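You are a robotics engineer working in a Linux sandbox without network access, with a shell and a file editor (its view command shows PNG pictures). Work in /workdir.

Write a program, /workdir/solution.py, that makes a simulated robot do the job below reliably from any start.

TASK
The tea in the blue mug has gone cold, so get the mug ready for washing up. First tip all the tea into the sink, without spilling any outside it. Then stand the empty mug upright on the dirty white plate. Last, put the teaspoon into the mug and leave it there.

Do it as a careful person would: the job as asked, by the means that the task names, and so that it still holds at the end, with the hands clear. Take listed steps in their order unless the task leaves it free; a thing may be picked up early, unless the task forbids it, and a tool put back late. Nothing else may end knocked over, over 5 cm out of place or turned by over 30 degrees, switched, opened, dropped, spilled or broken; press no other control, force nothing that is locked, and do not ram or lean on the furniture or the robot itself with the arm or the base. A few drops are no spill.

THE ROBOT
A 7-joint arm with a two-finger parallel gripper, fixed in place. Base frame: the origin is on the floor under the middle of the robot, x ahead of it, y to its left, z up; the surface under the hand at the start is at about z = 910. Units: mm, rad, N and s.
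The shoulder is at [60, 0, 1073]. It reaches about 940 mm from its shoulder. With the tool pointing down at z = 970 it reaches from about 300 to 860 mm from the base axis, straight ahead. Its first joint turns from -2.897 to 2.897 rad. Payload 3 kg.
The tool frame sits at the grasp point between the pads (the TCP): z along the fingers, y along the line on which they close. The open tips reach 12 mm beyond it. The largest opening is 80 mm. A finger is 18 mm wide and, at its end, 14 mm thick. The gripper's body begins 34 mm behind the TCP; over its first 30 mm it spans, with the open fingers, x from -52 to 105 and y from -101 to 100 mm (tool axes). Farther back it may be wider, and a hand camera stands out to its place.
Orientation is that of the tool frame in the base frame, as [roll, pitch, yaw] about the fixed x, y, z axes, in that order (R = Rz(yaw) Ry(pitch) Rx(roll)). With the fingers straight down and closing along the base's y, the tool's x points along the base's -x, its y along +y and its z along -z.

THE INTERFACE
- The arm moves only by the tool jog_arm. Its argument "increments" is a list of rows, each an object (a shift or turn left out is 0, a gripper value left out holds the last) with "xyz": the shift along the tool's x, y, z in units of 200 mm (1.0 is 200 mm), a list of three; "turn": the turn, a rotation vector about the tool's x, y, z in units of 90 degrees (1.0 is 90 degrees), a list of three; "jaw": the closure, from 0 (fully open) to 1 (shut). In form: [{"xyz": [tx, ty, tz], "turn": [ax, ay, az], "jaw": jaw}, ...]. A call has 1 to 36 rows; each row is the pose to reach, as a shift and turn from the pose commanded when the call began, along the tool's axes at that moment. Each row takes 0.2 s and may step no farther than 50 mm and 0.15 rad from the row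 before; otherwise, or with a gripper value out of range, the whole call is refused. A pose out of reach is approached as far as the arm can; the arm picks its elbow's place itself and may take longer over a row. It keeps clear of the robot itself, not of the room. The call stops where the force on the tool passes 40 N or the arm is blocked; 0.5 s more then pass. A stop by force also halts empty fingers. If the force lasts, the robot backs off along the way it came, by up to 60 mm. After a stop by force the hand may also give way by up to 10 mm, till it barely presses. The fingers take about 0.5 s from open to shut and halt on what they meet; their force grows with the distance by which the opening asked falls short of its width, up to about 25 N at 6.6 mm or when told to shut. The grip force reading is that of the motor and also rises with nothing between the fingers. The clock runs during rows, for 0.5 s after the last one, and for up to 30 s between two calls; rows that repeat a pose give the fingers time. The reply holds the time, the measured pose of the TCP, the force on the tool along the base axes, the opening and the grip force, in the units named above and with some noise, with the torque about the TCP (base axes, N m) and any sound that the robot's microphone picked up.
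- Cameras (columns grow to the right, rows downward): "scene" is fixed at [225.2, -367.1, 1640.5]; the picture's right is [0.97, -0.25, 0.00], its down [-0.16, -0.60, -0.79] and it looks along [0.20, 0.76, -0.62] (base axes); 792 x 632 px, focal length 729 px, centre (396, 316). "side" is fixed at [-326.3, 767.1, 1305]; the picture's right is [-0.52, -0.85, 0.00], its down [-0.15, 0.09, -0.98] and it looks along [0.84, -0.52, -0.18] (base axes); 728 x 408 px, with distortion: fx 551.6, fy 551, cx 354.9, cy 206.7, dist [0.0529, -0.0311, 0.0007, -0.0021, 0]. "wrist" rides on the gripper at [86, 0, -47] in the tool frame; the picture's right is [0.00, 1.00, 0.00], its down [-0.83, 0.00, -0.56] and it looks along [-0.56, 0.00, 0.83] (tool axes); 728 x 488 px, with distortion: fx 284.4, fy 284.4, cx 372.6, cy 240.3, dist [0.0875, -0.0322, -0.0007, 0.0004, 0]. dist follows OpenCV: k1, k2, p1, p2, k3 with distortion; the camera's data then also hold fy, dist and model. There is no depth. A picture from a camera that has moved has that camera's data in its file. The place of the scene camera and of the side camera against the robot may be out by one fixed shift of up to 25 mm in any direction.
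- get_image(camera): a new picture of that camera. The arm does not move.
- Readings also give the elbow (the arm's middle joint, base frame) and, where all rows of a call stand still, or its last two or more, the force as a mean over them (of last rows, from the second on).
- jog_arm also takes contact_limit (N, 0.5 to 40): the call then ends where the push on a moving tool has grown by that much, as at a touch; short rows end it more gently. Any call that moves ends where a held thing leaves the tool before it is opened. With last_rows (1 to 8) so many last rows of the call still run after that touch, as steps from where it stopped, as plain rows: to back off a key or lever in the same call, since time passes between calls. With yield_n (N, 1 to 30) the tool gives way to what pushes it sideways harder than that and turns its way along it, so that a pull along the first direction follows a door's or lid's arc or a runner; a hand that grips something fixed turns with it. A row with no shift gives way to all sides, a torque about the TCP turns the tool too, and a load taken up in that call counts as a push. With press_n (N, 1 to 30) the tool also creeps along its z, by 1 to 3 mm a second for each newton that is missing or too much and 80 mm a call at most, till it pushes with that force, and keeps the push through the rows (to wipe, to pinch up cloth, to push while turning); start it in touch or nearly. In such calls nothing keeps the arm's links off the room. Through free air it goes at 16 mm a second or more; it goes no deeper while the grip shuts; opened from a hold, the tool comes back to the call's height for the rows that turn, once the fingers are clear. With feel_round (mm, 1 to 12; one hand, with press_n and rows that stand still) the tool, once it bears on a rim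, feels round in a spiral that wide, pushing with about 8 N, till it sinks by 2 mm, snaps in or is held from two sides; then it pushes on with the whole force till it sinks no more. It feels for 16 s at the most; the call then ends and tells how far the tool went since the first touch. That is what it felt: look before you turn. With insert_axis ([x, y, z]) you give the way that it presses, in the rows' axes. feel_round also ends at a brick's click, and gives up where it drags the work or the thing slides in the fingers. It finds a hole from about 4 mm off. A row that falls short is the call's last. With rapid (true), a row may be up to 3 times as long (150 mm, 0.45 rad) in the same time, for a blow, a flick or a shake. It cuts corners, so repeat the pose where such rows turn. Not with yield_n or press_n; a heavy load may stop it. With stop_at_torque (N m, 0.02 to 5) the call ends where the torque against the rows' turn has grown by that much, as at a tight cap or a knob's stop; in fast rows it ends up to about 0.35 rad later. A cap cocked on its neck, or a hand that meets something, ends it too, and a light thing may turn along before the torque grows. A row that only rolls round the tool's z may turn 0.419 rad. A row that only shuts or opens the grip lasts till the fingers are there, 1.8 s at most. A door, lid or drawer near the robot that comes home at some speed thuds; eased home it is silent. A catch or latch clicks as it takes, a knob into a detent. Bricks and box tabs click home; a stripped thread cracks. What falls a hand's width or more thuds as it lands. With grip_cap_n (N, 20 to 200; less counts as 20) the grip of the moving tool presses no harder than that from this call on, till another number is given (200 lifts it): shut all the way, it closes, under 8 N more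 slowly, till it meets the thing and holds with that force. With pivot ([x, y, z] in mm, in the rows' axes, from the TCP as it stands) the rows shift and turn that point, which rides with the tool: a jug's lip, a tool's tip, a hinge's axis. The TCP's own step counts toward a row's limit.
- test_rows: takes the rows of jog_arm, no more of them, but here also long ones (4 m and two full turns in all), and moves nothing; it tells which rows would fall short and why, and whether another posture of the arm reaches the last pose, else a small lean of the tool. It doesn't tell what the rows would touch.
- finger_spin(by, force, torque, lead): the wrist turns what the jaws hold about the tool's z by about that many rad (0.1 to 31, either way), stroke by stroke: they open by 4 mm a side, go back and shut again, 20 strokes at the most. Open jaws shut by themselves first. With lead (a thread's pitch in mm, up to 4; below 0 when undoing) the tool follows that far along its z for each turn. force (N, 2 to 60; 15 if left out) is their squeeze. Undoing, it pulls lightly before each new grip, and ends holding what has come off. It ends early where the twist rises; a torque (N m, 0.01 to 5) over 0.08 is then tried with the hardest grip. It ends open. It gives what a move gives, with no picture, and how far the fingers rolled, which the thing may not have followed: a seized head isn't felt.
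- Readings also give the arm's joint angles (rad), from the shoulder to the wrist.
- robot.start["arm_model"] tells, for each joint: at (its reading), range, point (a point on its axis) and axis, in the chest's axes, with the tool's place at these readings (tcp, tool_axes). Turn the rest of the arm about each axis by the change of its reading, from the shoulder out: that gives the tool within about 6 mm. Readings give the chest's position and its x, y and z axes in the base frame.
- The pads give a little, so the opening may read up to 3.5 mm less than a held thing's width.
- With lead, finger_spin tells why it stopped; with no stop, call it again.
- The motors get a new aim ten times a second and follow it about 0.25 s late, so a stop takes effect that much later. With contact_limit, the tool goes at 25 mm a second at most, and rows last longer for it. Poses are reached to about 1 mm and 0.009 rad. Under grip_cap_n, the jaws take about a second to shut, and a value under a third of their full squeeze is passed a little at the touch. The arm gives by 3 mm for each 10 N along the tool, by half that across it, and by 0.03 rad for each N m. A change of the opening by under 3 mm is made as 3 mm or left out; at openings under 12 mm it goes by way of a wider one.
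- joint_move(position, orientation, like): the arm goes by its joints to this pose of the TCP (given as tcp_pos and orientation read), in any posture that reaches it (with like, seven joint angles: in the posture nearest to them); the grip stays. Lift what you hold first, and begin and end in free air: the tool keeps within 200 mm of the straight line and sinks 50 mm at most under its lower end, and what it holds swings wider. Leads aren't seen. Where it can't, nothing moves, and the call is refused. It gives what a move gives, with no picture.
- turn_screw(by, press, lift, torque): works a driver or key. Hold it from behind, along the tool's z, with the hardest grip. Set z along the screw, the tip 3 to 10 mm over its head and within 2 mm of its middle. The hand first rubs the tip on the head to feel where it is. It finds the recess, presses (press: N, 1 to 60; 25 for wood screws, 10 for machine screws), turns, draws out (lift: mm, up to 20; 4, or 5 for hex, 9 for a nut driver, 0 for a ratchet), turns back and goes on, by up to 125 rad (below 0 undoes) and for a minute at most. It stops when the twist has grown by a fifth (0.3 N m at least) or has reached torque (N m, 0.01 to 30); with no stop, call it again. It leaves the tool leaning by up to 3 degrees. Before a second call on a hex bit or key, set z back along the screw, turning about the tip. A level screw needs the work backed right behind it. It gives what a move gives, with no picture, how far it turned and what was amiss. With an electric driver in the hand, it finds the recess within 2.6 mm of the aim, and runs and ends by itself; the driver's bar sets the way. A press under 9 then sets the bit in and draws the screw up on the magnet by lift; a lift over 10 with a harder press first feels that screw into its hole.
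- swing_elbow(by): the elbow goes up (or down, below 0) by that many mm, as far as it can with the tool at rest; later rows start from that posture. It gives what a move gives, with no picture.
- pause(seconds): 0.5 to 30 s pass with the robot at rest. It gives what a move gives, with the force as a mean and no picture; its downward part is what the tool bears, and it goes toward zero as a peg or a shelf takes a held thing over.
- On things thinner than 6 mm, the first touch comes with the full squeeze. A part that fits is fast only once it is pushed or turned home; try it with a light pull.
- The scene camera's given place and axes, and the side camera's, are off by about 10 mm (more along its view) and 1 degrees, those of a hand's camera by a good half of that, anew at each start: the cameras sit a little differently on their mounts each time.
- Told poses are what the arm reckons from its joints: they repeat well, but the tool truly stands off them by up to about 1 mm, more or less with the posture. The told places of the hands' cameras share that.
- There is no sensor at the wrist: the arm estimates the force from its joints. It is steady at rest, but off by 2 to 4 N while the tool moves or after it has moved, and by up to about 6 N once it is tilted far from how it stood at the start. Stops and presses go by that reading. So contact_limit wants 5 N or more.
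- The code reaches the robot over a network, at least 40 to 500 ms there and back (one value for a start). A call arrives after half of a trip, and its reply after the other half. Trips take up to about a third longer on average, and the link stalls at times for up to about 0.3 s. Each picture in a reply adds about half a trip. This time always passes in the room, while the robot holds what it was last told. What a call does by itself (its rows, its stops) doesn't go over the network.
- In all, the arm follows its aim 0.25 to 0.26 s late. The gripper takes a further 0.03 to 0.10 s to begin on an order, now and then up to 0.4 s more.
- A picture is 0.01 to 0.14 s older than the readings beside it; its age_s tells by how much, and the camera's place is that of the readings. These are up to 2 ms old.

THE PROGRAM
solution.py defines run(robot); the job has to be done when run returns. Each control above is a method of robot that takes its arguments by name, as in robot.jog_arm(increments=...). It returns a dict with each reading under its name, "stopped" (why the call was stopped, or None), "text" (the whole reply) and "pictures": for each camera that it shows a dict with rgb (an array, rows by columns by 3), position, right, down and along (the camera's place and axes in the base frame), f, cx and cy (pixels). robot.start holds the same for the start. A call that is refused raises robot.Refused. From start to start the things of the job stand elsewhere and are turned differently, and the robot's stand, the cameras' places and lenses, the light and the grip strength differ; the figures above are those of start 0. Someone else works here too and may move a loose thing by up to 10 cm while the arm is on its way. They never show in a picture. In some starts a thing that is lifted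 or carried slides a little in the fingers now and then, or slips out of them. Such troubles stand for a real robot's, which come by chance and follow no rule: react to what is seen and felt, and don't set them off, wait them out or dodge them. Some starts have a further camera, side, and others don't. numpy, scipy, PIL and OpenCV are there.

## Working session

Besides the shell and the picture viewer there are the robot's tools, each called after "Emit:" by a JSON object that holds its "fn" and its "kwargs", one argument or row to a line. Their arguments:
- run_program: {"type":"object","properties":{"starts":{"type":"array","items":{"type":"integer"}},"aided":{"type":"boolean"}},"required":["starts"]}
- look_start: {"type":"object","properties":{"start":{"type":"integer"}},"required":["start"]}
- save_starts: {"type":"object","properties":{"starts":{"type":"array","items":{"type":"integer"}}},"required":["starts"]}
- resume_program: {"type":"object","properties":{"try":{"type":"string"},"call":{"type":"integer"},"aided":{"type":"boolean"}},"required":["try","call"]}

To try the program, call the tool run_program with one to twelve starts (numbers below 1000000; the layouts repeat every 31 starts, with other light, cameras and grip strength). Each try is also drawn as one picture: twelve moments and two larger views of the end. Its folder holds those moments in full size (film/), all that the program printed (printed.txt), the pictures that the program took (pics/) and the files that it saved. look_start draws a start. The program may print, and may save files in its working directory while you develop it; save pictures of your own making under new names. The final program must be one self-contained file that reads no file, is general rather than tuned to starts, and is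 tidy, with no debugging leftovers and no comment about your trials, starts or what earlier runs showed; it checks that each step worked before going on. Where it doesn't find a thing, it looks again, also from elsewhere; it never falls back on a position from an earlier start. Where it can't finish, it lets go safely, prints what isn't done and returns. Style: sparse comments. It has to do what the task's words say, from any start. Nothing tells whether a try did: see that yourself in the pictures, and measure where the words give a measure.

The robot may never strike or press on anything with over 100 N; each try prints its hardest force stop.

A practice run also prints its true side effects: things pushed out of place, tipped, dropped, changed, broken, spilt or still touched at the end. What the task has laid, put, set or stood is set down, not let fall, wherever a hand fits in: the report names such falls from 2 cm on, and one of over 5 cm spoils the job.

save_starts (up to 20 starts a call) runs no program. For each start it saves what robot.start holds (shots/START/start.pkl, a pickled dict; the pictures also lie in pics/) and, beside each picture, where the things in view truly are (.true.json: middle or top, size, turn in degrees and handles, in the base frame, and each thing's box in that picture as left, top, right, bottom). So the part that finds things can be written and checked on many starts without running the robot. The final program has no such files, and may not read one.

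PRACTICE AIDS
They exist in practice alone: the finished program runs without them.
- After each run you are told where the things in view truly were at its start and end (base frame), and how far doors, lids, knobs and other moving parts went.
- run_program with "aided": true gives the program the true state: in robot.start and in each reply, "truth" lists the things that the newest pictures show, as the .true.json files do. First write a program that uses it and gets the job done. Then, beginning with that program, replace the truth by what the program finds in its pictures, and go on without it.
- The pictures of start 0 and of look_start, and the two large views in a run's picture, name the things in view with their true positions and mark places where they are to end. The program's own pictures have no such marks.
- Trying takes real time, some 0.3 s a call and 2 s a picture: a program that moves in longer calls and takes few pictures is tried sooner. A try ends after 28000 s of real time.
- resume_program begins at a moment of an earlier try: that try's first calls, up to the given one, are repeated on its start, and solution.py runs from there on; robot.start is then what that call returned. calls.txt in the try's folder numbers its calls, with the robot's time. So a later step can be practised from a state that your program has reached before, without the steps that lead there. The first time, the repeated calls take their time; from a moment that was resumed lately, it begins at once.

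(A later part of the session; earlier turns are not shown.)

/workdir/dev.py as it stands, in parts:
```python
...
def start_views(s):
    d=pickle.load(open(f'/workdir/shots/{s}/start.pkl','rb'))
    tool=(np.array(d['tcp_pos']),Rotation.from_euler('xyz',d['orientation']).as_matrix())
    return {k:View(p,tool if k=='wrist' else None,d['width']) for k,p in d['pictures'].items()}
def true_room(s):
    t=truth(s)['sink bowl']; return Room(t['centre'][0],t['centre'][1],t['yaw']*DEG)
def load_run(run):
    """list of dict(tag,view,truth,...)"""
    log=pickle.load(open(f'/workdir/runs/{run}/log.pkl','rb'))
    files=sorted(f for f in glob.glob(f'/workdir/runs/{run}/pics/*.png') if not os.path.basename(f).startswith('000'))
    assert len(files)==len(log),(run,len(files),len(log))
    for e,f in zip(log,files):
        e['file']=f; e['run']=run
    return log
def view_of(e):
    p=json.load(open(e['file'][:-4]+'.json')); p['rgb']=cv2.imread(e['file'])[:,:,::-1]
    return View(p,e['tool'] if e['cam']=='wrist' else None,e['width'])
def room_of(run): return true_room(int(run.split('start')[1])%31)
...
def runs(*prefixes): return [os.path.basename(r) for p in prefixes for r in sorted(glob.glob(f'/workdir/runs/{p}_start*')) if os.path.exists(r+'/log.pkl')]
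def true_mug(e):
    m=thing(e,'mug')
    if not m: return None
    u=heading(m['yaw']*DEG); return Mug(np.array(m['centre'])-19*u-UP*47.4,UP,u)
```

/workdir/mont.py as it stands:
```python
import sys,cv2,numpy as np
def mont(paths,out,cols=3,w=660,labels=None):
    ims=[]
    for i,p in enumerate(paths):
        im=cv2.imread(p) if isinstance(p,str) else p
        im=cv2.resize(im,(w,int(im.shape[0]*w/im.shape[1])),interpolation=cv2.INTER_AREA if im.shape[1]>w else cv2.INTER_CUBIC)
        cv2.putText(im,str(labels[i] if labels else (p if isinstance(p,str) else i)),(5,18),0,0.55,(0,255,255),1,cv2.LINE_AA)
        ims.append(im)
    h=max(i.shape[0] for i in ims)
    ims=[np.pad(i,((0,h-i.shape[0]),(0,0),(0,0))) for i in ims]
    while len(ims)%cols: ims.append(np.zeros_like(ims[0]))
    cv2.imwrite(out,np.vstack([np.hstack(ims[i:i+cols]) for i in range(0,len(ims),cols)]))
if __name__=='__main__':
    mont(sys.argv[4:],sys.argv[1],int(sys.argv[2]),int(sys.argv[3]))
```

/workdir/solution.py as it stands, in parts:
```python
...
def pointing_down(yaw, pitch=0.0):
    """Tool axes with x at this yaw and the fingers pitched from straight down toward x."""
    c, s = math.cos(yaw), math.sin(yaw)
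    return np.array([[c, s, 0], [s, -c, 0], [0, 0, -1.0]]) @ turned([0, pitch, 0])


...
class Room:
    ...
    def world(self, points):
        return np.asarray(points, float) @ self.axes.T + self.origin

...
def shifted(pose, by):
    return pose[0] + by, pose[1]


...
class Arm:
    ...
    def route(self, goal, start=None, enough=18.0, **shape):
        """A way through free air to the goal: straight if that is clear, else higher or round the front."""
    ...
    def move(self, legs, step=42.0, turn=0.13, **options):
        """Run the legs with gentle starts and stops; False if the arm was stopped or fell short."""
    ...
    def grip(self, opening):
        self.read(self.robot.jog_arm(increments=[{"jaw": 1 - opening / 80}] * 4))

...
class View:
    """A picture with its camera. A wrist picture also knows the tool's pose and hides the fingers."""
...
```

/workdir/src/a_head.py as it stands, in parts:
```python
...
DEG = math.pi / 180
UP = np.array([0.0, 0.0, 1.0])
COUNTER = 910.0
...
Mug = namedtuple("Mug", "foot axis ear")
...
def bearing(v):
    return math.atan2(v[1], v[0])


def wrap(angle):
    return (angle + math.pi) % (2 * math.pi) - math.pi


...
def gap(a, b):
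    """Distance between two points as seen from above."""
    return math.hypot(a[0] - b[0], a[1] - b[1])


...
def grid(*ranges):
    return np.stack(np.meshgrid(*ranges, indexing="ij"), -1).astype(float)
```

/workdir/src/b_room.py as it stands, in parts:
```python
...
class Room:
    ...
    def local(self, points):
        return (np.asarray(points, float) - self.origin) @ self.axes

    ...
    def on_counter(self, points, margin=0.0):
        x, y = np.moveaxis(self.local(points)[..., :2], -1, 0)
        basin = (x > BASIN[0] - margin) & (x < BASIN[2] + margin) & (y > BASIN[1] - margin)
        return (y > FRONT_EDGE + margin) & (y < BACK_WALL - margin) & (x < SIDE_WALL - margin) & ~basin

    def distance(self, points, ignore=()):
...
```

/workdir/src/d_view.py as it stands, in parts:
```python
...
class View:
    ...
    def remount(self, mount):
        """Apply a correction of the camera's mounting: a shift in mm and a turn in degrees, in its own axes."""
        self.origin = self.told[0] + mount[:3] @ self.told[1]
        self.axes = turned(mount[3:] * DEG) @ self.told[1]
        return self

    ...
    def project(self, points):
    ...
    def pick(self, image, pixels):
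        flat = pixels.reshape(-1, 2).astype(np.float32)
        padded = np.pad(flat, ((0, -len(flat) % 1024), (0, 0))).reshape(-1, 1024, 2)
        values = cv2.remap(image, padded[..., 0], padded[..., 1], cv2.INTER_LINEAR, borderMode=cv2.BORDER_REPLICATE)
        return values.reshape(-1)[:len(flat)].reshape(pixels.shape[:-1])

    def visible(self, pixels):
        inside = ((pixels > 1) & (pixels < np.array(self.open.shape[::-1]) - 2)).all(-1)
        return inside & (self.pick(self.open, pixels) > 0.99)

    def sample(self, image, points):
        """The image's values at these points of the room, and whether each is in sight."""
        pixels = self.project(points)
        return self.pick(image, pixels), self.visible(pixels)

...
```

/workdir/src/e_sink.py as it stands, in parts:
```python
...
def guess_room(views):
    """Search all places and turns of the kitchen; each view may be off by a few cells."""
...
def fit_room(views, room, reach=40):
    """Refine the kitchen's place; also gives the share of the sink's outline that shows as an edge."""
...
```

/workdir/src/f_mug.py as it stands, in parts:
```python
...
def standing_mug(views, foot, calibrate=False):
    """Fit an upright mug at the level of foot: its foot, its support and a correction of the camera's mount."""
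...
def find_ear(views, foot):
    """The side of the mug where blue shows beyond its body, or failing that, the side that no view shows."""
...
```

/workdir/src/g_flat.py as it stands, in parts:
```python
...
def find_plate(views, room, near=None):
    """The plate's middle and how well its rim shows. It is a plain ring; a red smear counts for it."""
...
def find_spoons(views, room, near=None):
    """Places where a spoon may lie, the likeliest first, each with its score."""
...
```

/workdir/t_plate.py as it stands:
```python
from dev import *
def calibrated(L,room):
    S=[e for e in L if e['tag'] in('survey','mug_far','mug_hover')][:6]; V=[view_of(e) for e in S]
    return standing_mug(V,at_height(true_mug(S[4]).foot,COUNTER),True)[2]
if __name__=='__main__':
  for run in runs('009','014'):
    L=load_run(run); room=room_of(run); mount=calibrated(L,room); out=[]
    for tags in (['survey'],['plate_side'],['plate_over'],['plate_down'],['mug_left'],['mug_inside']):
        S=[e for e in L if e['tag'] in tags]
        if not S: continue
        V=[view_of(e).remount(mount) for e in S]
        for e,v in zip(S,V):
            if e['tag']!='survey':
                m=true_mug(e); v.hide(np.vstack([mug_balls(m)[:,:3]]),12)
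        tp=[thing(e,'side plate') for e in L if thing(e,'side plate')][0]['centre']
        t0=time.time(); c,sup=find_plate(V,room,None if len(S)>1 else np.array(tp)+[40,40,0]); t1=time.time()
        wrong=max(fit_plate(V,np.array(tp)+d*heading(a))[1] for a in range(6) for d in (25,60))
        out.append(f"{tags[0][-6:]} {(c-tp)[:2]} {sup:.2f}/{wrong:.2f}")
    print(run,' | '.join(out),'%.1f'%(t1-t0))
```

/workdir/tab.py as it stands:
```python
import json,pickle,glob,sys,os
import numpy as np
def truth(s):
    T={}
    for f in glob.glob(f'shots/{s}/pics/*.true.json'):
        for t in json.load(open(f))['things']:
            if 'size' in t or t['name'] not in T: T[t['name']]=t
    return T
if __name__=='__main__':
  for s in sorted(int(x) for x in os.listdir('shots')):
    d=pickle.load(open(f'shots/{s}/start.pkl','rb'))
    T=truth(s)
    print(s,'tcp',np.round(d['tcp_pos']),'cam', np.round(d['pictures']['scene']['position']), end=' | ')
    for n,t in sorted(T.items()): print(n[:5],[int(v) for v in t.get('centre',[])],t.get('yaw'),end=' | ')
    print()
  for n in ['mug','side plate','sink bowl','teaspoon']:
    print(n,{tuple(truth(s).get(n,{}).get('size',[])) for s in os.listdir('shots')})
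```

View /workdir/v/a1.png

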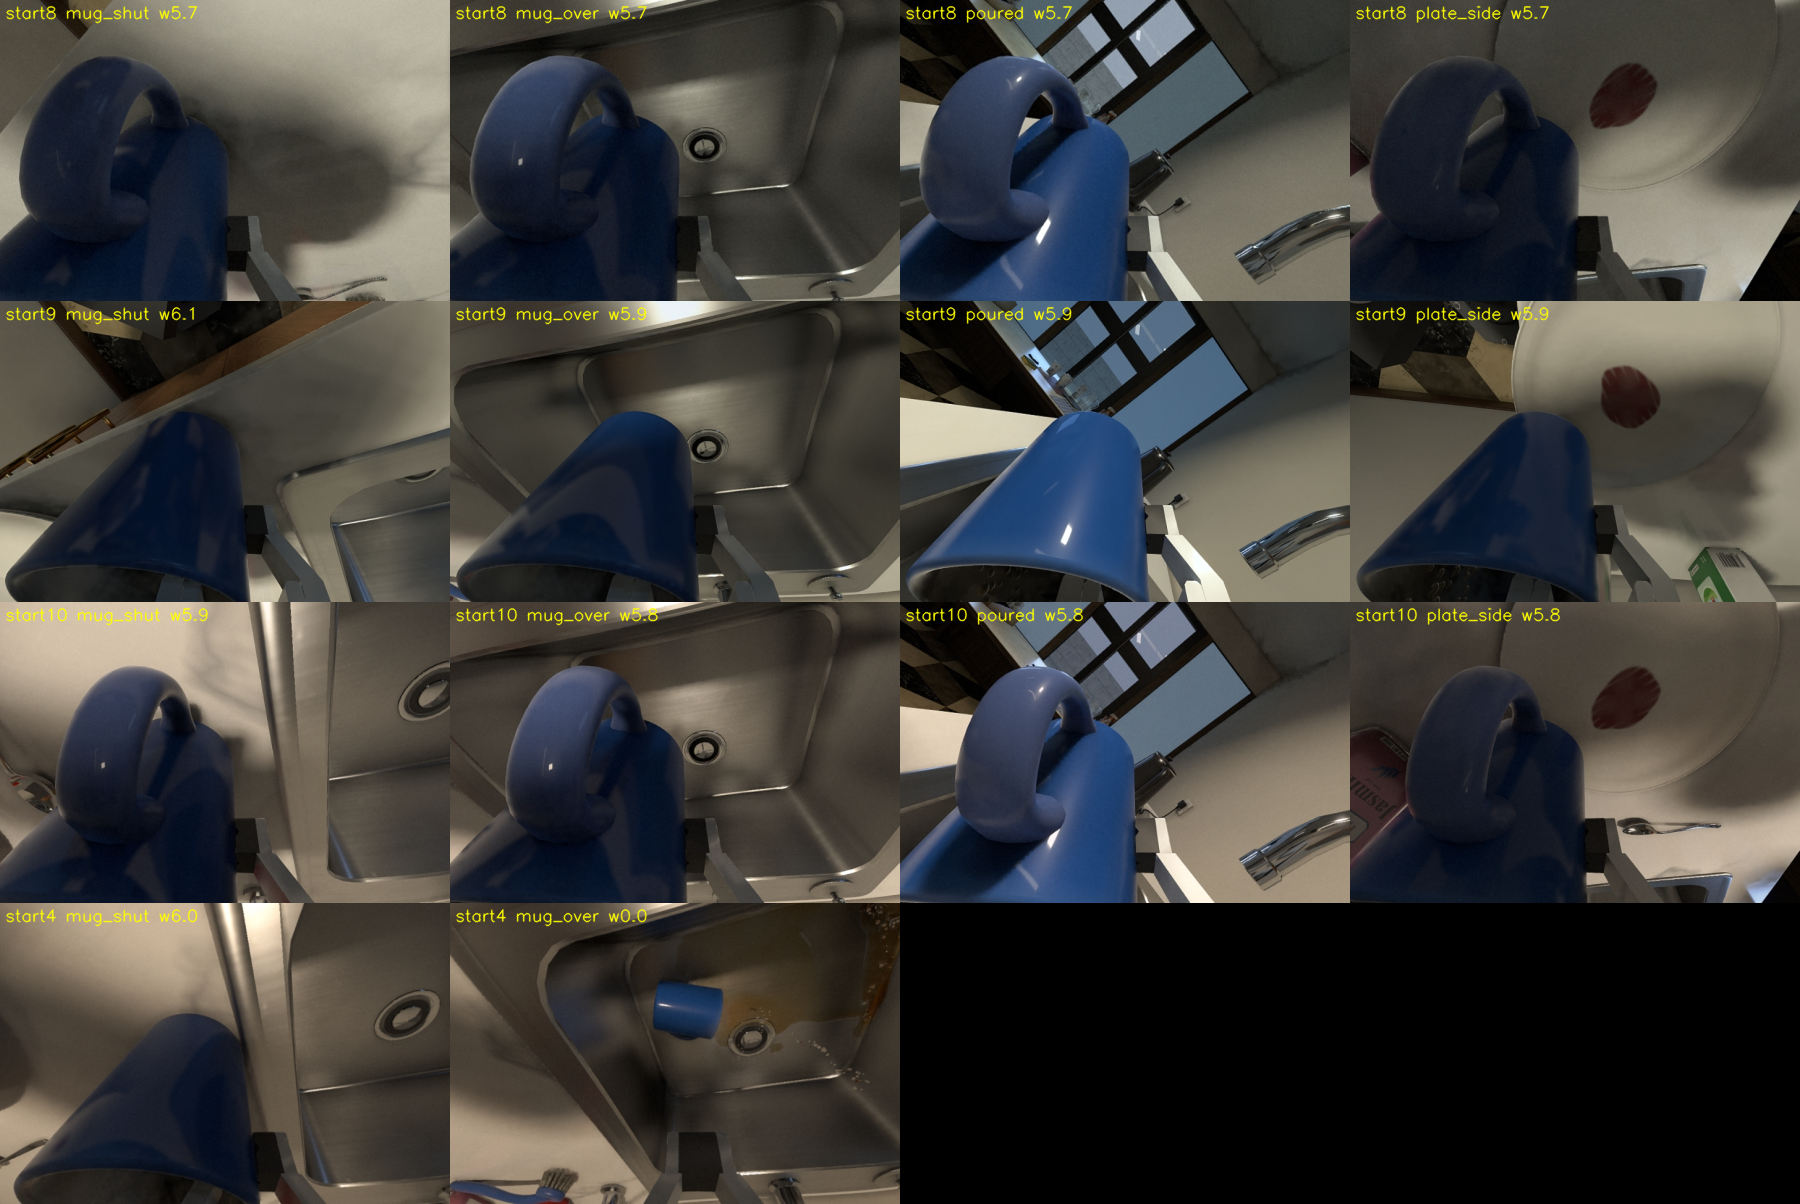

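```bash
cd /workdir && cat > /tmp/m3.py <<'E'
import sys; sys.path.insert(0,'/workdir')
from dev import *
fs=[];lb=[]
for run in ['014_start8','014_start12','009_start6']:
    L=load_run(run)
    for e in L[:4]:
        fs.append(e['file']); lb.append(f"{run[4:]}")
mont(fs,'v/a1.png',4,480,lb)
for s in range(31):
    r=true_room(s); print(s,r.local([0,0,910])[:2].round(),round(r.yaw/DEG),end=' | ')
E
python /tmp/m3.py
```

```text
0 [ 269. -683.] -45 | 1 [ 369. -733.] -45 | 2 [ 319. -682.] -45 | 3 [ 319. -633.] -45 | 4 [ 269. -632.] -45 | 5 [ 319. -682.] -45 | 6 [ 319. -682.] -135 | 7 [ 269. -632.] -45 | 8 [ 269. -683.] -45 | 9 [ 368. -633.] -45 | 10 [ 319. -633.] -45 | 11 [ 319. -633.] -45 | 12 [ 369. -632.] -45 | 13 [ 319. -633.] -45 | 14 [ 218. -682.] -45 | 15 [ 369. -733.] -45 | 16 [ 319. -682.] -45 | 17 [ 269. -733.] -45 | 18 [ 319. -682.] -45 | 19 [ 319. -682.] -45 | 20 [ 369. -733.] -45 | 21 [ 319. -682.] -45 | 22 [ 269. -733.] -45 | 23 [ 319. -682.] -45 | 24 [ 319. -682.] -45 | 25 [ 319. -682.] -45 | 26 [ 369. -682.] -90 | 27 [ 369. -733.] -45 | 28 [ 369. -733.] -45 | 29 [ 319. -682.] -45 | 30 [ 269. -683.] -45 | 
```

View /workdir/v/a1.png

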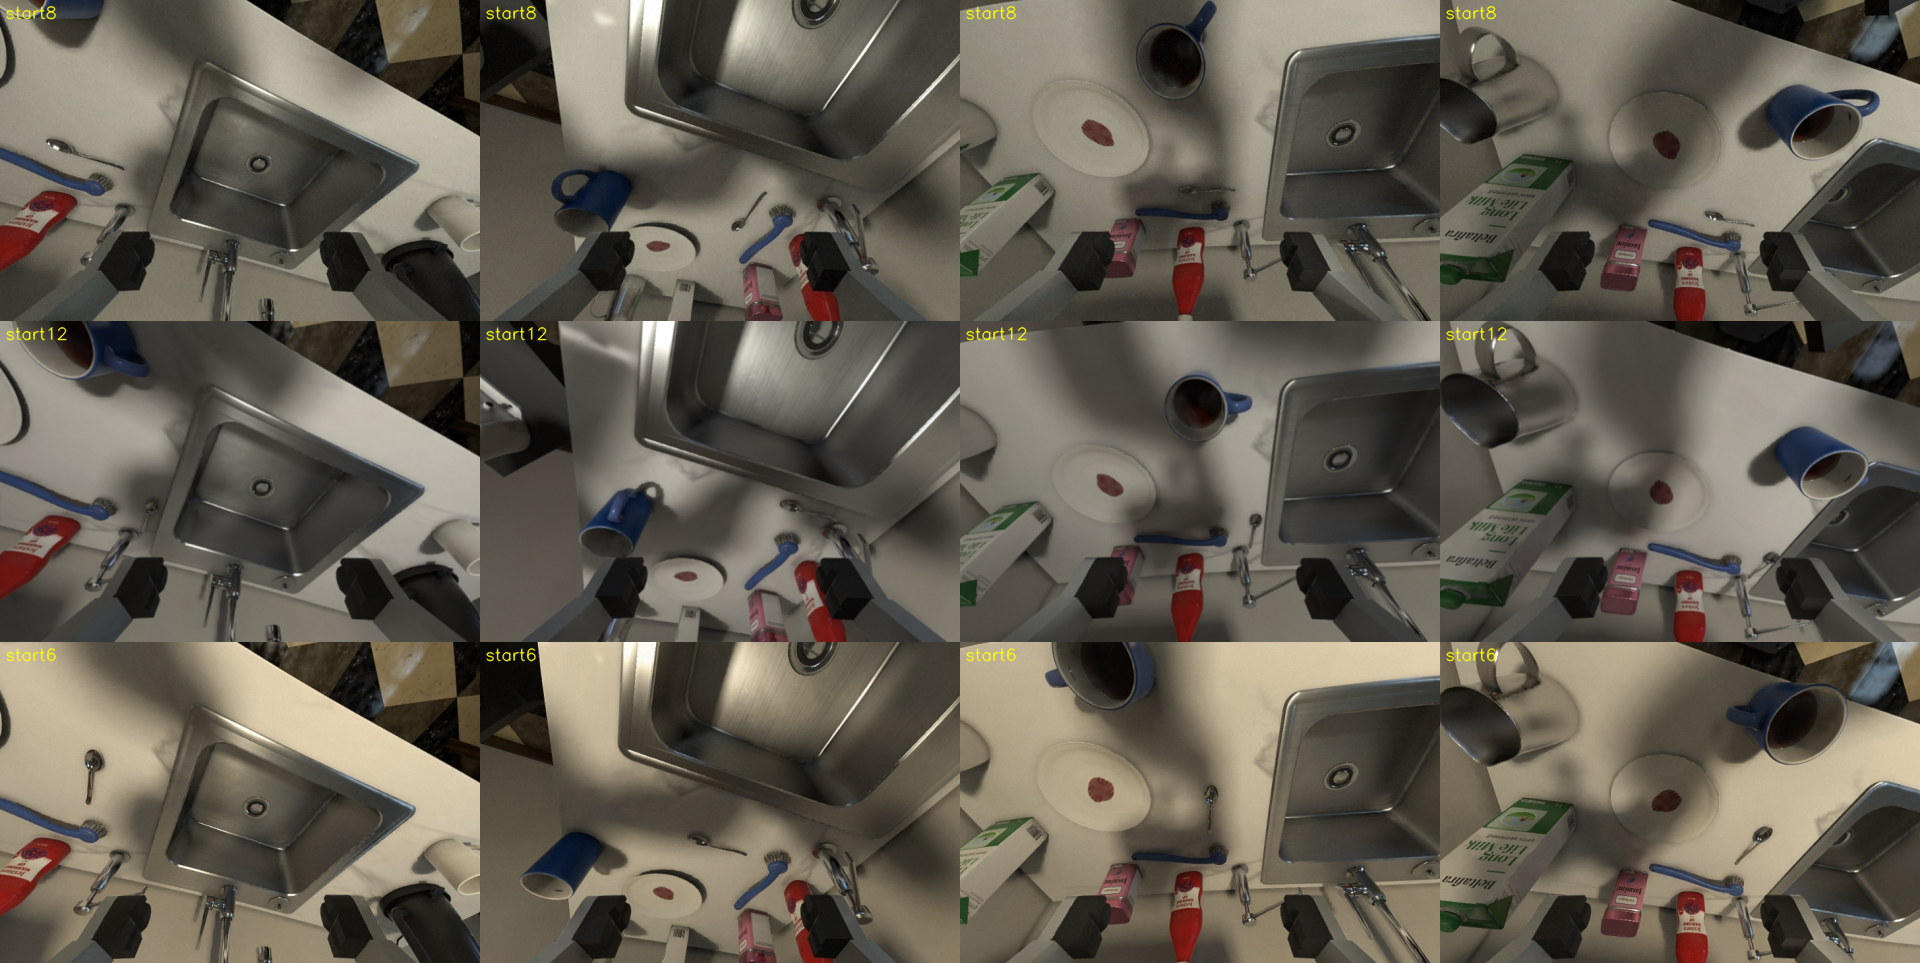

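```bash
cd /workdir && cat > /tmp/q.py <<'E'
import sys; sys.path.insert(0,'/workdir')
from dev import *
for s in range(31):
    V=start_views(s); r=true_room(s); T=truth(s)
    g=guess_room([V['scene'],V['wrist']]); g1,s1=fit_room([V['scene']],g); g2,s2=fit_room([V['wrist']],g)
    loc=lambda n: r.local(T[n]['centre'])[:2].round().astype(int) if n in T else None
    print(s,'tcp',r.local(V['wrist'].tool[0]).round(),'look',round(wrap(bearing(-V['wrist'].tool[1][:,0])-r.yaw)/DEG),'err %.0f %.1f'%(gap(g.origin,r.origin),wrap(g.yaw-r.yaw)/DEG),'sup %.2f %.2f'%(s1,s2),'mug',loc('mug'),'plate',loc('side plate'),'spoon',loc('teaspoon'),round(wrap(T['teaspoon']['yaw']*DEG-r.yaw)/DEG) if 'teaspoon' in T else None)
E
python /tmp/q.py
```

```text
0 tcp [ 363. -207.  412.] look 45 err 9 0.0 sup 0.77 0.32 mug [ 376 -267] plate [ 569 -186] spoon [465 -28] 155
1 tcp [ 152. -280.  389.] look 45 err 7 0.0 sup 0.88 0.56 mug [ 291 -196] plate [ 507 -196] spoon [304 -38] -119
2 tcp [ 202. -285.  411.] look 45 err 2 0.0 sup 0.49 0.56 mug [291 -79] plate [ 597 -221] spoon [408 -53] -83
3 tcp [ 320. -148.  370.] look 45 err 39 0.0 sup 0.46 0.34 mug [ 322 -204] plate [ 583 -186] spoon [ 430 -199] -98
4 tcp [ 585. -341.  358.] look 45 err 25 0.0 sup 0.44 0.07 mug [291 -77] plate [ 503 -192] spoon [568 -11] 10
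5 tcp [ 459. -155.  309.] look 45 err 20 0.0 sup 0.46 0.20 mug [ 390 -112] plate [ 592 -169] spoon [532  25] -12
6 tcp [ 161. -209.  357.] look 135 err 14 0.0 sup 0.76 0.78 mug [ 499 -273] plate [596 -86] spoon [382 -11] -96
7 tcp [ 607. -369.  342.] look 45 err 25 0.0 sup 0.61 0.00 mug [ 371 -207] plate [ 610 -197] spoon [436  21] -149
8 tcp [ 617. -300.  328.] look 45 err 9 0.0 sup 0.54 0.00 mug [ 404 -248] plate [ 598 -117] spoon [398  53] -9
9 tcp [  57. -354.  355.] look 45 err 11 0.0 sup 0.50 0.74 mug [ 313 -264] plate [ 525 -222] spoon [556  -7] 40
10 tcp [ -10. -266.  380.] look 45 err 10 0.0 sup 0.50 0.92 mug [312 -83] plate [630 -77] spoon [ 427 -116] 75
11 tcp [ 558. -165.  395.] look 45 err 4 0.0 sup 0.38 0.12 mug [ 301 -194] plate [ 501 -187] spoon [384 -16] 19
12 tcp [ 633. -177.  386.] look 45 err 6 0.0 sup 0.44 0.00 mug [ 366 -215] plate [595 -57] spoon [281 123] -95
13 tcp [ 335. -238.  312.] look 45 err 4 0.0 sup 0.46 0.34 mug [ 332 -253] plate [ 561 -162] spoon [442  25] 169
14 tcp [ 434. -333.  325.] look 45 err 8 0.0 sup 0.41 0.27 mug [359  21] plate [ 455 -213] spoon [ 286 -139] 64
15 tcp [ 120. -382.  394.] look 45 err 7 0.0 sup 0.49 0.64 mug [ 348 -257] plate [ 584 -154] spoon [360 -40] 87
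16 tcp [ 110. -177.  359.] look 45 err 13 0.0 sup 0.90 0.64 mug [ 316 -193] plate [ 502 -182] spoon [352  17] 142
17 tcp [ 234. -263.  376.] look 45 err 8 0.0 sup 0.35 0.50 mug [ 313 -279] plate [ 595 -134] spoon [ 363 -112] -141
18 tcp [ 612. -234.  369.] look 45 err 14 0.0 sup 0.54 0.00 mug [ 371 -150] plate [ 581 -133] spoon [337  19] 178
19 tcp [  97. -328.  310.] look 45 err 2 0.0 sup 0.53 0.54 mug [298 -24] plate [ 602 -197] spoon [ 429 -132] 105
20 tcp [ 459. -253.  394.] look 45 err 13 0.0 sup 0.37 0.26 mug [ 346 -199] plate [572 -29] spoon [326 -37] -41
21 tcp [  67. -317.  388.] look 45 err 2 0.0 sup 0.46 0.85 mug [291 -66] plate [ 499 -147] spoon [309  37] 13
22 tcp [  73. -369.  340.] look 45 err 10 0.0 sup 0.34 0.64 mug [340 -95] plate [ 599 -192] spoon [512  41] -171
23 tcp [ 104. -247.  371.] look 45 err 25 0.0 sup 0.40 0.72 mug [ 370 -158] plate [ 602 -209] spoon [444  34] 160
24 tcp [ 128. -244.  388.] look 45 err 2 0.0 sup 0.47 0.67 mug [ 315 -196] plate [ 554 -175] spoon [377 -30] 88
25 tcp [ 439. -212.  353.] look 45 err 11 0.0 sup 0.46 0.25 mug [ 315 -123] plate [ 513 -163] spoon [424  11] -171
26 tcp [ 296. -302.  403.] look 90 err 17 0.0 sup 0.48 0.67 mug [298 -33] plate [ 640 -179] spoon [ 472 -104] -102
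27 tcp [ 577. -308.  350.] look 45 err 19 0.0 sup 0.54 0.03 mug [ 358 -240] plate [ 579 -146] spoon [330  13] -169
28 tcp [  56. -481.  313.] look 45 err 9 0.0 sup 0.37 0.42 mug [ 319 -176] plate [ 528 -224] spoon [362  55] -8
29 tcp [ 571. -209.  320.] look 45 err 13 0.0 sup 0.45 0.01 mug [ 286 -209] plate [569 -33] spoon [ 402 -182] 84
30 tcp [ 276. -178.  316.] look 45 err 3 0.0 sup 0.49 0.37 mug [ 354 -134] plate [ 566 -156] spoon [308  16] 4
```

```bash
cd /workdir && cat > ex7.py <<'E'
import pickle
class Job:
    def __init__(s,robot):
        s.robot=robot; s.arm=Arm(robot); s.log=[]
    def look(s,tag,cam='wrist'):
        r=s.robot.get_image(camera=cam)
        s.log.append(dict(tag=tag,cam=cam,tool=s.arm.pose,width=s.arm.width,truth=r.get('truth'),clock=s.arm.reply['clock']))
        pickle.dump(s.log,open('log.pkl','wb'))
        return View(r['pictures'][cam],s.arm.pose if cam=='wrist' else None,s.arm.width)
    def go(s,goal):
        p=s.arm.route(goal)
        if p is None: print('no route'); return False
        ok=s.arm.move(p.legs); print('go',ok,len(p.legs),round(p.clearance),round(p.slack,2),s.arm.reply['stopped'])
        return ok
    def main(s):
        a=s.arm; st=s.robot.start
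        room=a.room=guess_room([View(st['pictures']['scene']),View(st['pictures']['wrist'],a.pose,a.width)])
        a.grip(0)
        s.go((a.tcp,pointing_down(bearing(a.tcp-room.origin))))
        v=s.look('turn'); r2,sup=fit_room([v],room,60); print('turn',sup,gap(r2.origin,room.origin))
        for k,(x,y,z,look,pitch) in enumerate([(170,-220,300,115,0),(170,-90,250,20,0),(380,-170,280,75,-8),(560,-230,270,45,-5)]):
            if not s.go((room.world([x,y,z]),pointing_down(room.yaw+(look+180)*DEG,pitch*DEG))): continue
            v=s.look('survey')
            if k==0: room,sup=fit_room([v],room,60); a.room=room; print('sink',sup)
            if k>=2:
                p=a.pose
                for d in (v.axes[0],v.axes[1]):
                    s.go(shifted(p,d*45*(1 if d is v.axes[0] else 1))); s.look('stereo')
def run(robot):
    Job(robot).main()
E
cat src/[a-h]_*.py ex7.py > solution.py
```

```text
(no output)
```

Emit:
{"fn": "run_program", "kwargs": {
  "starts": [12,6,28,26,18],
  "aided": true
}}

```text
start 12: the program ran to its end; ended at 37 s after 19 calls; force stops 0; side effects: none; picture: runs/015_start12/film.png
truly, at the start (base frame, mm): mug middle [293.0, 297.0, 957.0], turned 132.0 degrees; sink bowl middle [186.0, 708.0, 752.0], turned -45.0 degrees; side plate middle [566.0, 247.0, 920.0], turned -148.0 degrees; teaspoon middle [472.0, 596.0, 917.0], turned -140.0 degrees; lid middle [761.0, 139.0, 1111.0], turned -40.0 degrees; steel milk jug middle [592.0, -2.0, 965.0], turned -145.0 degrees; long life milk carton middle [761.0, 139.0, 1011.0], turned -40.0 degrees
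truly, at the end (base frame, mm): mug middle [293.0, 297.0, 957.0], turned 132.0 degrees; sink bowl middle [186.0, 708.0, 752.0], turned -45.0 degrees; side plate middle [566.0, 247.0, 920.0], turned -148.0 degrees; teaspoon middle [472.0, 596.0, 917.0], turned -140.0 degrees; lid middle [761.0, 139.0, 1111.0], turned -40.0 degrees; steel milk jug middle [592.0, -2.0, 965.0], turned -145.0 degrees; long life milk carton middle [761.0, 139.0, 1011.0], turned -40.0 degrees; lid middle [761.0, 393.0, 1017.0], turned -45.0 degrees; dish brush middle [601.0, 460.0, 930.0], turned 135.0 degrees
truly, parts that move: tap spout turns from 0 (shut) to 60 (open) degrees: 0 at the start, 0 to 0 on the way, 0 at the end; soap pump slides from 0 (shut) to 13 (open) mm: -0 at the start, -0 to -0 on the way, -0 at the end; tap lever turns from 0 (shut) to 40 (open) degrees: 0 at the start, 0 to 0 on the way, 0 at the end
go True 1 43 1.27 None
turn 0.589171974522293 11.661903789690612
go True 1 45 0.9 None
sink 0.6528662420382165
go True 1 56 0.38 None
go True 1 40 0.56 None
go True 1 98 0.75 None
go True 1 77 0.81 None
go True 1 86 0.65 None
go True 1 123 0.67 None
go True 1 111 0.73 None

start 6: the program ran to its end; ended at 29 s after 19 calls; force stops 0; side effects: none; picture: runs/015_start6/film.png
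truly, at the start (base frame, mm): mug middle [162.0, -417.0, 957.0], turned -128.0 degrees; sink bowl middle [708.0, -257.0, 752.0], turned -135.0 degrees; side plate middle [226.0, -618.0, 920.0], turned -119.0 degrees; teaspoon middle [430.0, -519.0, 917.0], turned 129.0 degrees; tap spout middle [818.0, -367.0, 1182.0], turned to 0.0 degrees (shut 0.0, open 60.0)
truly, at the end (base frame, mm): mug middle [162.0, -417.0, 957.0], turned -128.0 degrees; sink bowl middle [708.0, -257.0, 752.0], turned -135.0 degrees; side plate middle [226.0, -618.0, 920.0], turned -119.0 degrees; teaspoon middle [430.0, -519.0, 917.0], turned 129.0 degrees; lid middle [139.0, -832.0, 1111.0], turned -130.0 degrees; steel milk jug middle [0.0, -665.0, 965.0], turned 125.0 degrees; long life milk carton middle [139.0, -832.0, 1011.0], turned -130.0 degrees; lid middle [393.0, -832.0, 1017.0], turned -135.0 degrees; dish brush middle [460.0, -672.0, 930.0], turned 45.0 degrees
truly, parts that move: tap spout turns from 0 (shut) to 60 (open) degrees: 0 at the start, 0 to 0 on the way, 0 at the end; soap pump slides from 0 (shut) to 13 (open) mm: -0 at the start, -0 to -0 on the way, -0 at the end; tap lever turns from 0 (shut) to 40 (open) degrees: 0 at the start, 0 to 0 on the way, 0 at the end
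go True 1 106 1.11 None
turn 0.697452229299363 12.649110640673518
go True 1 114 0.93 None
sink 0.6592356687898089
go True 1 56 0.65 None
go True 1 39 0.77 None
go True 1 99 0.91 None
go True 1 77 0.97 None
go True 1 85 0.97 None
go True 1 122 0.98 None
go True 1 111 1.05 None

start 28: the program ran to its end; ended at 33 s after 19 calls; force stops 0; side effects: none; picture: runs/015_start28/film.png
truly, at the start (base frame, mm): mug middle [358.0, 429.0, 957.0], turned -57.0 degrees; sink bowl middle [257.0, 779.0, 752.0], turned -45.0 degrees; side plate middle [472.0, 247.0, 920.0], turned -58.0 degrees; teaspoon middle [552.0, 562.0, 917.0], turned -53.0 degrees
truly, at the end (base frame, mm): mug middle [358.0, 429.0, 957.0], turned -57.0 degrees; sink bowl middle [257.0, 779.0, 752.0], turned -45.0 degrees; side plate middle [472.0, 247.0, 920.0], turned -58.0 degrees; teaspoon middle [552.0, 562.0, 917.0], turned -53.0 degrees; lid middle [832.0, 209.0, 1111.0], turned -40.0 degrees; steel milk jug middle [728.0, 58.0, 965.0], turned -145.0 degrees; long life milk carton middle [832.0, 209.0, 1011.0], turned -40.0 degrees; lid middle [832.0, 464.0, 1017.0], turned -45.0 degrees
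truly, parts that move: tap spout turns from 0 (shut) to 60 (open) degrees: 0 at the start, 0 to 0 on the way, 0 at the end; soap pump slides from 0 (shut) to 13 (open) mm: -0 at the start, -0 to -0 on the way, -0 at the end; tap lever turns from 0 (shut) to 40 (open) degrees: 0 at the start, 0 to 0 on the way, 0 at the end
go True 1 332 0.54 None
turn 0.7484076433121019 11.661903789690578
go True 1 138 0.89 None
sink 0.7993630573248408
go True 1 56 0.48 None
go True 1 39 0.6 None
go True 1 98 1.02 None
go True 1 77 1.09 None
go True 1 85 0.9 None
go True 1 122 0.93 None
go True 1 110 1.01 None

start 26: the program ran to its end; ended at 32 s after 19 calls; force stops 0; side effects: none; picture: runs/015_start26/film.png
truly, at the start (base frame, mm): mug middle [649.0, 71.0, 957.0], turned -152.0 degrees; sink bowl middle [682.0, 369.0, 752.0], turned -90.0 degrees; side plate middle [503.0, -271.0, 920.0], turned 1.0 degrees; teaspoon middle [578.0, -103.0, 917.0], turned 168.0 degrees
truly, at the end (base frame, mm): mug middle [649.0, 71.0, 957.0], turned -152.0 degrees; sink bowl middle [682.0, 369.0, 752.0], turned -90.0 degrees; side plate middle [503.0, -271.0, 920.0], turned 1.0 degrees; teaspoon middle [578.0, -103.0, 917.0], turned 168.0 degrees; lid middle [686.0, -440.0, 1111.0], turned -85.0 degrees; steel milk jug middle [506.0, -473.0, 965.0], turned 170.0 degrees; long life milk carton middle [686.0, -440.0, 1011.0], turned -85.0 degrees; lid middle [866.0, -260.0, 1017.0], turned -90.0 degrees
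truly, parts that move: tap spout turns from 0 (shut) to 60 (open) degrees: 0 at the start, 0 to 0 on the way, 0 at the end; soap pump slides from 0 (shut) to 13 (open) mm: -0 at the start, -0 to -0 on the way, -0 at the end; tap lever turns from 0 (shut) to 40 (open) degrees: 0 at the start, 0 to 0 on the way, 0 at the end
go True 1 173 0.98 None
turn 0.6273885350318471 7.211102550927978
go True 1 137 0.91 None
sink 0.6210191082802548
go True 1 56 0.52 None
go True 1 39 0.64 None
go True 1 97 0.8 None
go True 1 75 0.86 None
go True 1 84 0.78 None
go True 1 123 0.79 None
go True 1 111 0.86 None

start 18: the program ran to its end; ended at 38 s after 19 calls; force stops 0; side effects: none; picture: runs/015_start18/film.png
truly, at the start (base frame, mm): mug middle [413.0, 340.0, 957.0], turned -117.0 degrees; sink bowl middle [257.0, 708.0, 752.0], turned -45.0 degrees; side plate middle [574.0, 203.0, 920.0], turned 7.0 degrees; teaspoon middle [509.0, 483.0, 917.0], turned 133.0 degrees; lid middle [832.0, 138.0, 1111.0], turned -40.0 degrees; steel milk jug middle [724.0, 59.0, 965.0], turned -145.0 degrees; long life milk carton middle [832.0, 138.0, 1011.0], turned -40.0 degrees
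truly, at the end (base frame, mm): mug middle [413.0, 340.0, 957.0], turned -117.0 degrees; sink bowl middle [257.0, 708.0, 752.0], turned -45.0 degrees; side plate middle [574.0, 203.0, 920.0], turned 7.0 degrees; teaspoon middle [509.0, 483.0, 917.0], turned 133.0 degrees; lid middle [832.0, 138.0, 1111.0], turned -40.0 degrees; steel milk jug middle [724.0, 59.0, 965.0], turned -145.0 degrees; long life milk carton middle [832.0, 138.0, 1011.0], turned -40.0 degrees; lid middle [832.0, 393.0, 1017.0], turned -45.0 degrees
truly, parts that move: tap spout turns from 0 (shut) to 60 (open) degrees: 0 at the start, 0 to 0 on the way, 0 at the end; soap pump slides from 0 (shut) to 13 (open) mm: -0 at the start, -0 to -0 on the way, -0 at the end; tap lever turns from 0 (shut) to 40 (open) degrees: 0 at the start, 0 to 0 on the way, 0 at the end
go True 1 108 1.24 None
turn 0.5445859872611465 24.08318915758456
go True 1 107 0.95 None
sink 0.7929936305732485
go True 1 56 0.48 None
go True 1 39 0.63 None
go True 1 98 0.85 None
go True 1 76 0.92 None
go True 1 85 0.82 None
go True 1 122 0.83 None
go True 1 111 0.9 None
```

```bash
cd /workdir && cat > src/g_gclutter.py <<'E'


# ---------------------------------------------------------------- finding what else stands about

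def depth_points(view, others):
    """Points on the sharp detail of a picture, from pictures taken a little to its side with the same turn."""
    rays = np.pad((grid(*map(np.arange, view.open.shape))[..., ::-1] - view.centre) / view.focal, ((0, 0), (0, 0), (0, 1)), constant_values=1)
    rays = rays @ view.axes

    def straightened(other):
        pixels = other.project(other.origin + 100 * rays)
        image = np.stack([other.pick(m, pixels) for m in (other.light, 2 * other.red, other.blue)], -1)
        return image - cv2.GaussianBlur(image, (0, 0), 3), other.visible(pixels).astype(np.float32)

    window = lambda image: cv2.blur(image, (7, 7))
    (image, seen), pairs = straightened(view), [straightened(other) for other in others]
    detail = window(np.abs(image).sum(2))
    cells = np.nonzero((detail > 0.02) & (np.abs(image).sum(2) > detail) & (window(seen) > 0.99))
    nearness = np.arange(1 / 1100, 1 / 140, 6e-5)
    costs = np.zeros((len(nearness), len(cells[0])), np.float32)
    for other, (second, second_seen) in zip(others, pairs):
        baseline = view.axes[:2] @ (other.origin - view.origin) * view.focal
        for k, shift in enumerate(np.outer(nearness, baseline)):
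            moved = lambda picture: cv2.warpAffine(picture, np.c_[np.eye(2), shift], seen.shape[::-1])
            cost = window(cv2.absdiff(image, moved(second)) @ np.ones(3, np.float32))[cells] / detail[cells]
            costs[k] += np.where(moved(second_seen)[cells] > 0.99, np.minimum(cost, 1), 0.7)
    best, columns = np.clip(costs.argmin(0), 1, len(nearness) - 2), np.arange(costs.shape[1])
    before, least, after = (costs[best + k, columns] for k in (-1, 0, 1))
    rival = np.where(np.abs(np.arange(len(nearness))[:, None] - best) > 3, costs, 9).min(0)
    depth = 1 / (nearness[best] + 3e-5 * np.clip((before - after) / (before + after - 2 * least + 1e-6), -1, 1))
    return (view.origin + rays[cells] * depth[:, None])[(least < 1.25) & (rival - least > 0.2)]
E
cat > t_stereo.py <<'E'
from dev import *
from t_plate import calibrated
ims=[];lb=[]
for run in runs('015'):
    L=load_run(run); room=room_of(run); V=[view_of(e) for e in L]
    S=[v for v,e in zip(V,L) if e['tag']=='survey']
    foot,sup,mount=standing_mug(S,true_mug(L[3]).foot,True); [v.remount(mount) for v in V]
    t0=time.time(); P=np.vstack([depth_points(V[k],V[k+1:k+3]) for k in (3,6)]); print(run,len(P),time.time()-t0,mount,foot-true_mug(L[3]).foot)
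    pickle.dump(P,open(f'/tmp/P{run}.pkl','wb'))
    Q=room.local(P); Q=Q[np.argsort(Q[:,2])]
    im=np.zeros((700,760,3),np.uint8); cm=cv2.applyColorMap(np.arange(256,dtype=np.uint8)[None],cv2.COLORMAP_JET)[0]
    for x,y,z in Q:
        i,j=int(350-y),int(x-200)
        if 0<=i<700 and 0<=j<760 and z>-20: im[i,j]=cm[int(np.clip(z*1.2+20,0,255))] if z>12 else (90,90,90)
    ims.append(im); lb.append(run)
ims.append(cv2.imread(L[6]['file'])); lb.append('')
mont(ims,'v/a1.png',3,640,lb)
E
python t_stereo.py
```

```text
015_start12 54000 3.5709967613220215 [-2.5 -2.8  6.9 -0.2  0.1 -0.1] [-0.8  1.   0. ]
015_start18 51641 3.511998176574707 [-2.6  2.   2.4  0.1  0.2 -0.1] [-0.7  0.6  0. ]
015_start26 54098 2.853372573852539 [-0.9  1.6 -6.   0.3 -0.2  0.3] [-0.9 -2.2  0. ]
015_start28 54745 2.663757562637329 [-1.  -0.5  7.9 -0.3  0.1  0.1] [ 1.7 -1.5  0. ]
015_start6 51547 3.294240951538086 [ 1.1 -0.7  2.  -0.2 -0.2  0.1] [-1.7 -4.2  0. ]
```

View /workdir/v/a1.png

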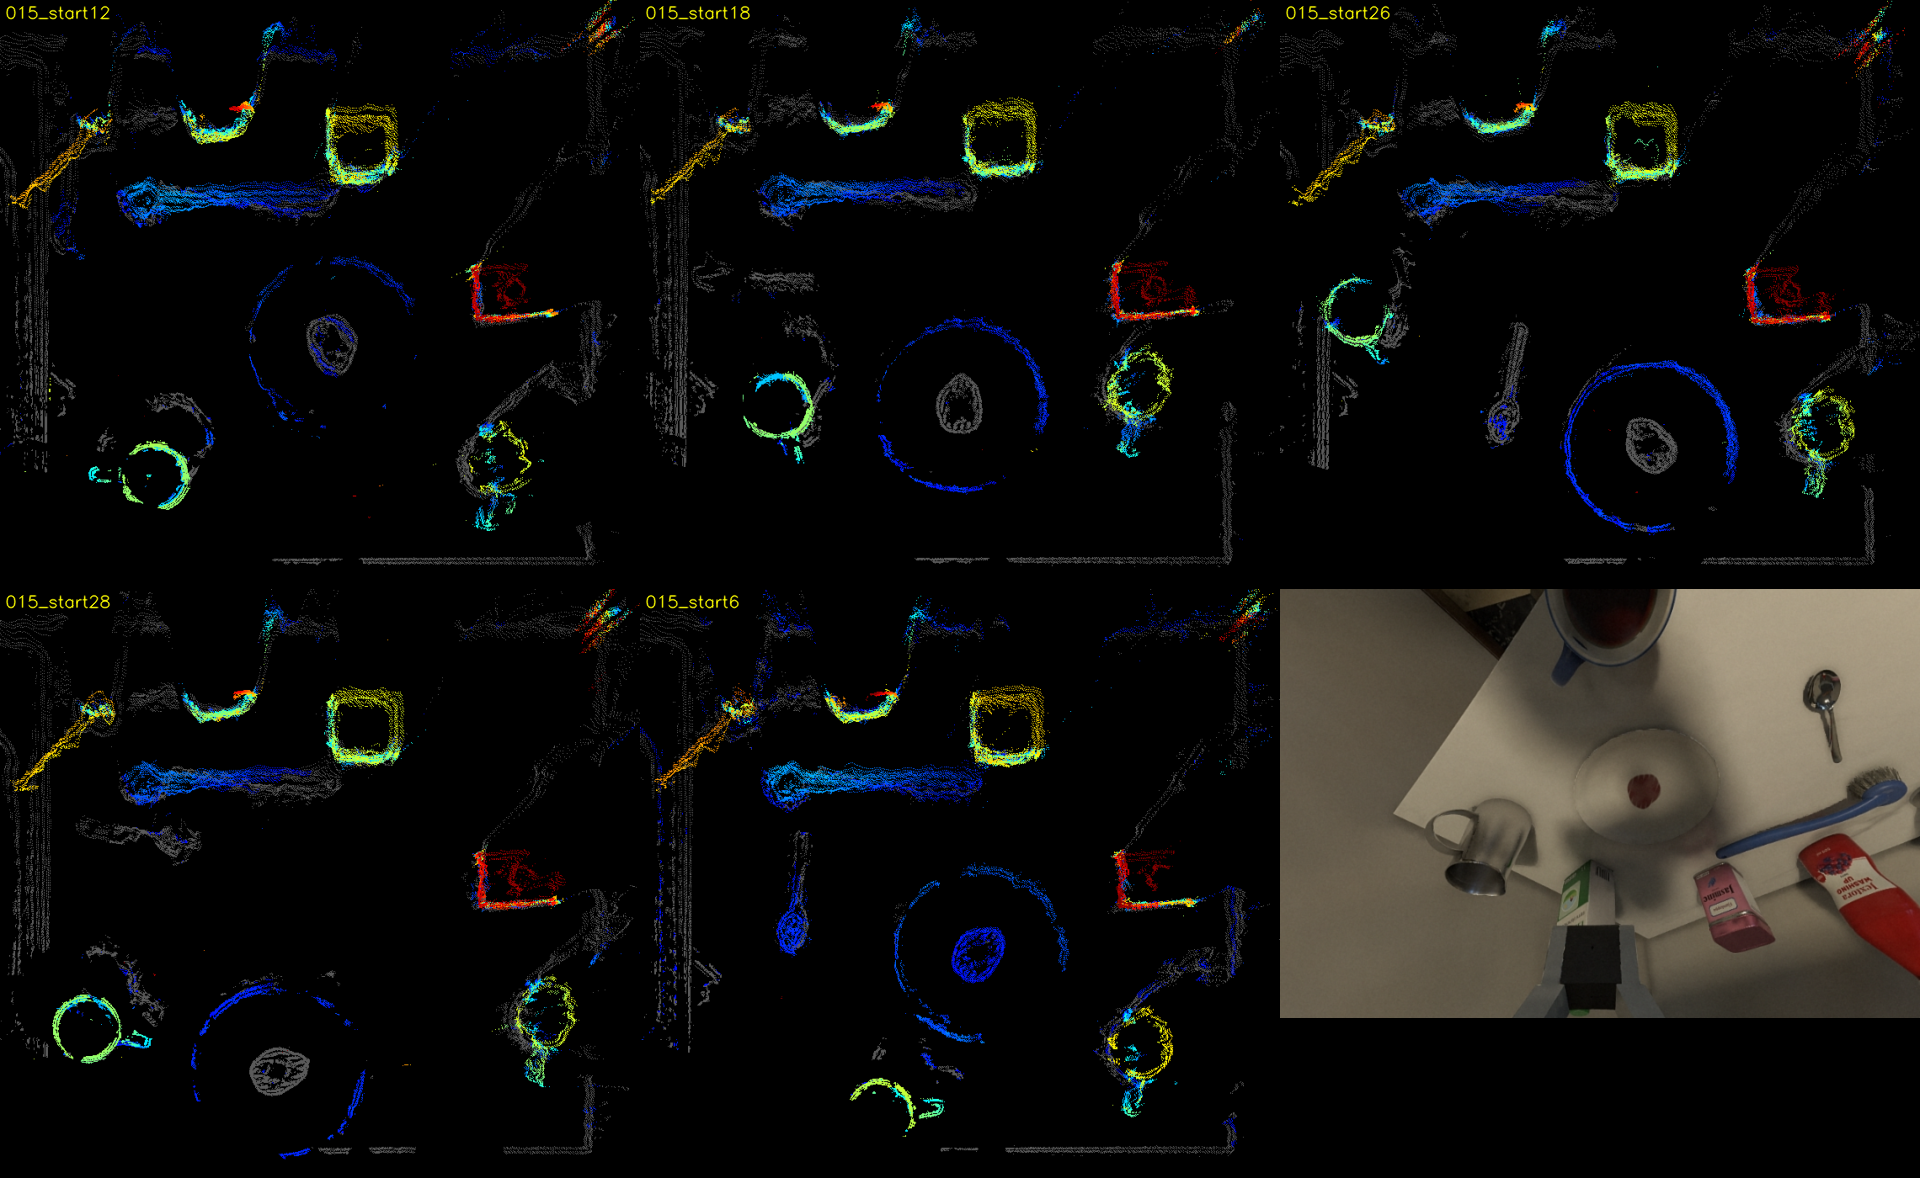

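```bash
cd /workdir && cat >> src/g_gclutter.py <<'E'


def find_clutter(triples, room):
    """Columns under everything that rises from the counter and isn't yet part of the room."""
    points, blue = [], []
    for view, *others in triples:
        found = depth_points(view, others)
        found = found[room.on_counter(found, 12)]
        flat = np.abs(found[:, 2] - COUNTER) < 14
        points.append(found - UP * (np.percentile(found[flat, 2], 35) - COUNTER if flat.sum() > 100 else 0))
        blue.append(view.sample(view.blue, found)[0] > 0.2)
    points, blue = np.vstack(points), np.concatenate(blue)
    points = points[(points[:, 2] > COUNTER + np.where(blue, 5, 19)) & (room.distance(points, ("counter",)) > 15)]
    points = points[cKDTree(points).query_ball_point(points, 8, return_length=True) > 14]
    tops = {}
    for x, y, z in points:
        cell = round(x / 5), round(y / 5)
        tops[cell] = max(tops.get(cell, 0), z)
    return cKDTree([(5 * i, 5 * j, z) for (i, j), top in tops.items() for z in np.arange(top, COUNTER, -8)] or [(0, 0, 0)])
E
cat > t_stereo.py <<'E'
from dev import *
ims=[];lb=[]
for run in runs(*sys.argv[1:]):
    L=load_run(run); room=room_of(run); V=[view_of(e) for e in L[:9]]
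    S=[v for v,e in zip(V,L) if e['tag']=='survey']
    foot,sup,mount=standing_mug(S,true_mug(L[3]).foot,True); [v.remount(mount) for v in V]
    room.mug=Mug(foot,UP,find_ear(S,foot)); room.plate=find_plate(S,room)[0]
    t0=time.time(); T=find_clutter([V[3:6],V[6:9]],room); print(run,T.n,time.time()-t0,[(room.local(s.end+70*s.axis).round(),round(c,2)) for s,c in find_spoons(S,room)[:2]])
    pickle.dump(room.local(T.data),open(f'/tmp/C{run}.pkl','wb'))
    Q=room.local(T.data); Q=Q[np.argsort(Q[:,2])]
    im=np.zeros((700,760,3),np.uint8); cm=cv2.applyColorMap(np.arange(256,dtype=np.uint8)[None],cv2.COLORMAP_JET)[0]
    for x,y,z in Q:
        cv2.circle(im,(int(x-200),int(350-y)),3,cm[int(np.clip(z+20,0,255))].tolist(),-1)
    print([round(Q[np.hypot(Q[:,0]-x,Q[:,1]-y)<70,2].max(initial=0)) for x,y in ((370,117),(459,223),(629,183),(809,3),(788,-245))])
    ims.append(im); lb.append(run)
mont(ims,'v/a1.png',3,500,lb)
E
python t_stereo.py 015
```

```text
015_start12 12613 2.478292226791382 [(array([810.,  60.,   0.]), np.float32(0.34)), (array([280., 125.,   0.]), np.float32(0.32))]
[48, 181, 122, 208, 112]
015_start18 13034 2.494887113571167 [(array([336.,  19.,   0.]), np.float32(0.61)), (array([838.,  89.,   0.]), np.float32(0.29))]
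[41, 174, 122, 209, 90]
015_start26 13289 2.4820308685302734 [(array([ 472., -105.,    0.]), np.float32(0.72)), (array([834.,   5.,   0.]), np.float32(0.3))]
[43, 163, 122, 210, 109]
015_start28 12750 2.344115734100342 [(array([362.,  52.,   0.]), np.float32(0.45)), (array([825.,  -1.,   0.]), np.float32(0.29))]
[41, 173, 119, 207, 106]
015_start6 12407 2.435565948486328 [(array([387.,  -4.,   0.]), np.float32(0.56)), (array([837.,  76.,   0.]), np.float32(0.32))]
[42, 193, 125, 210, 115]
```

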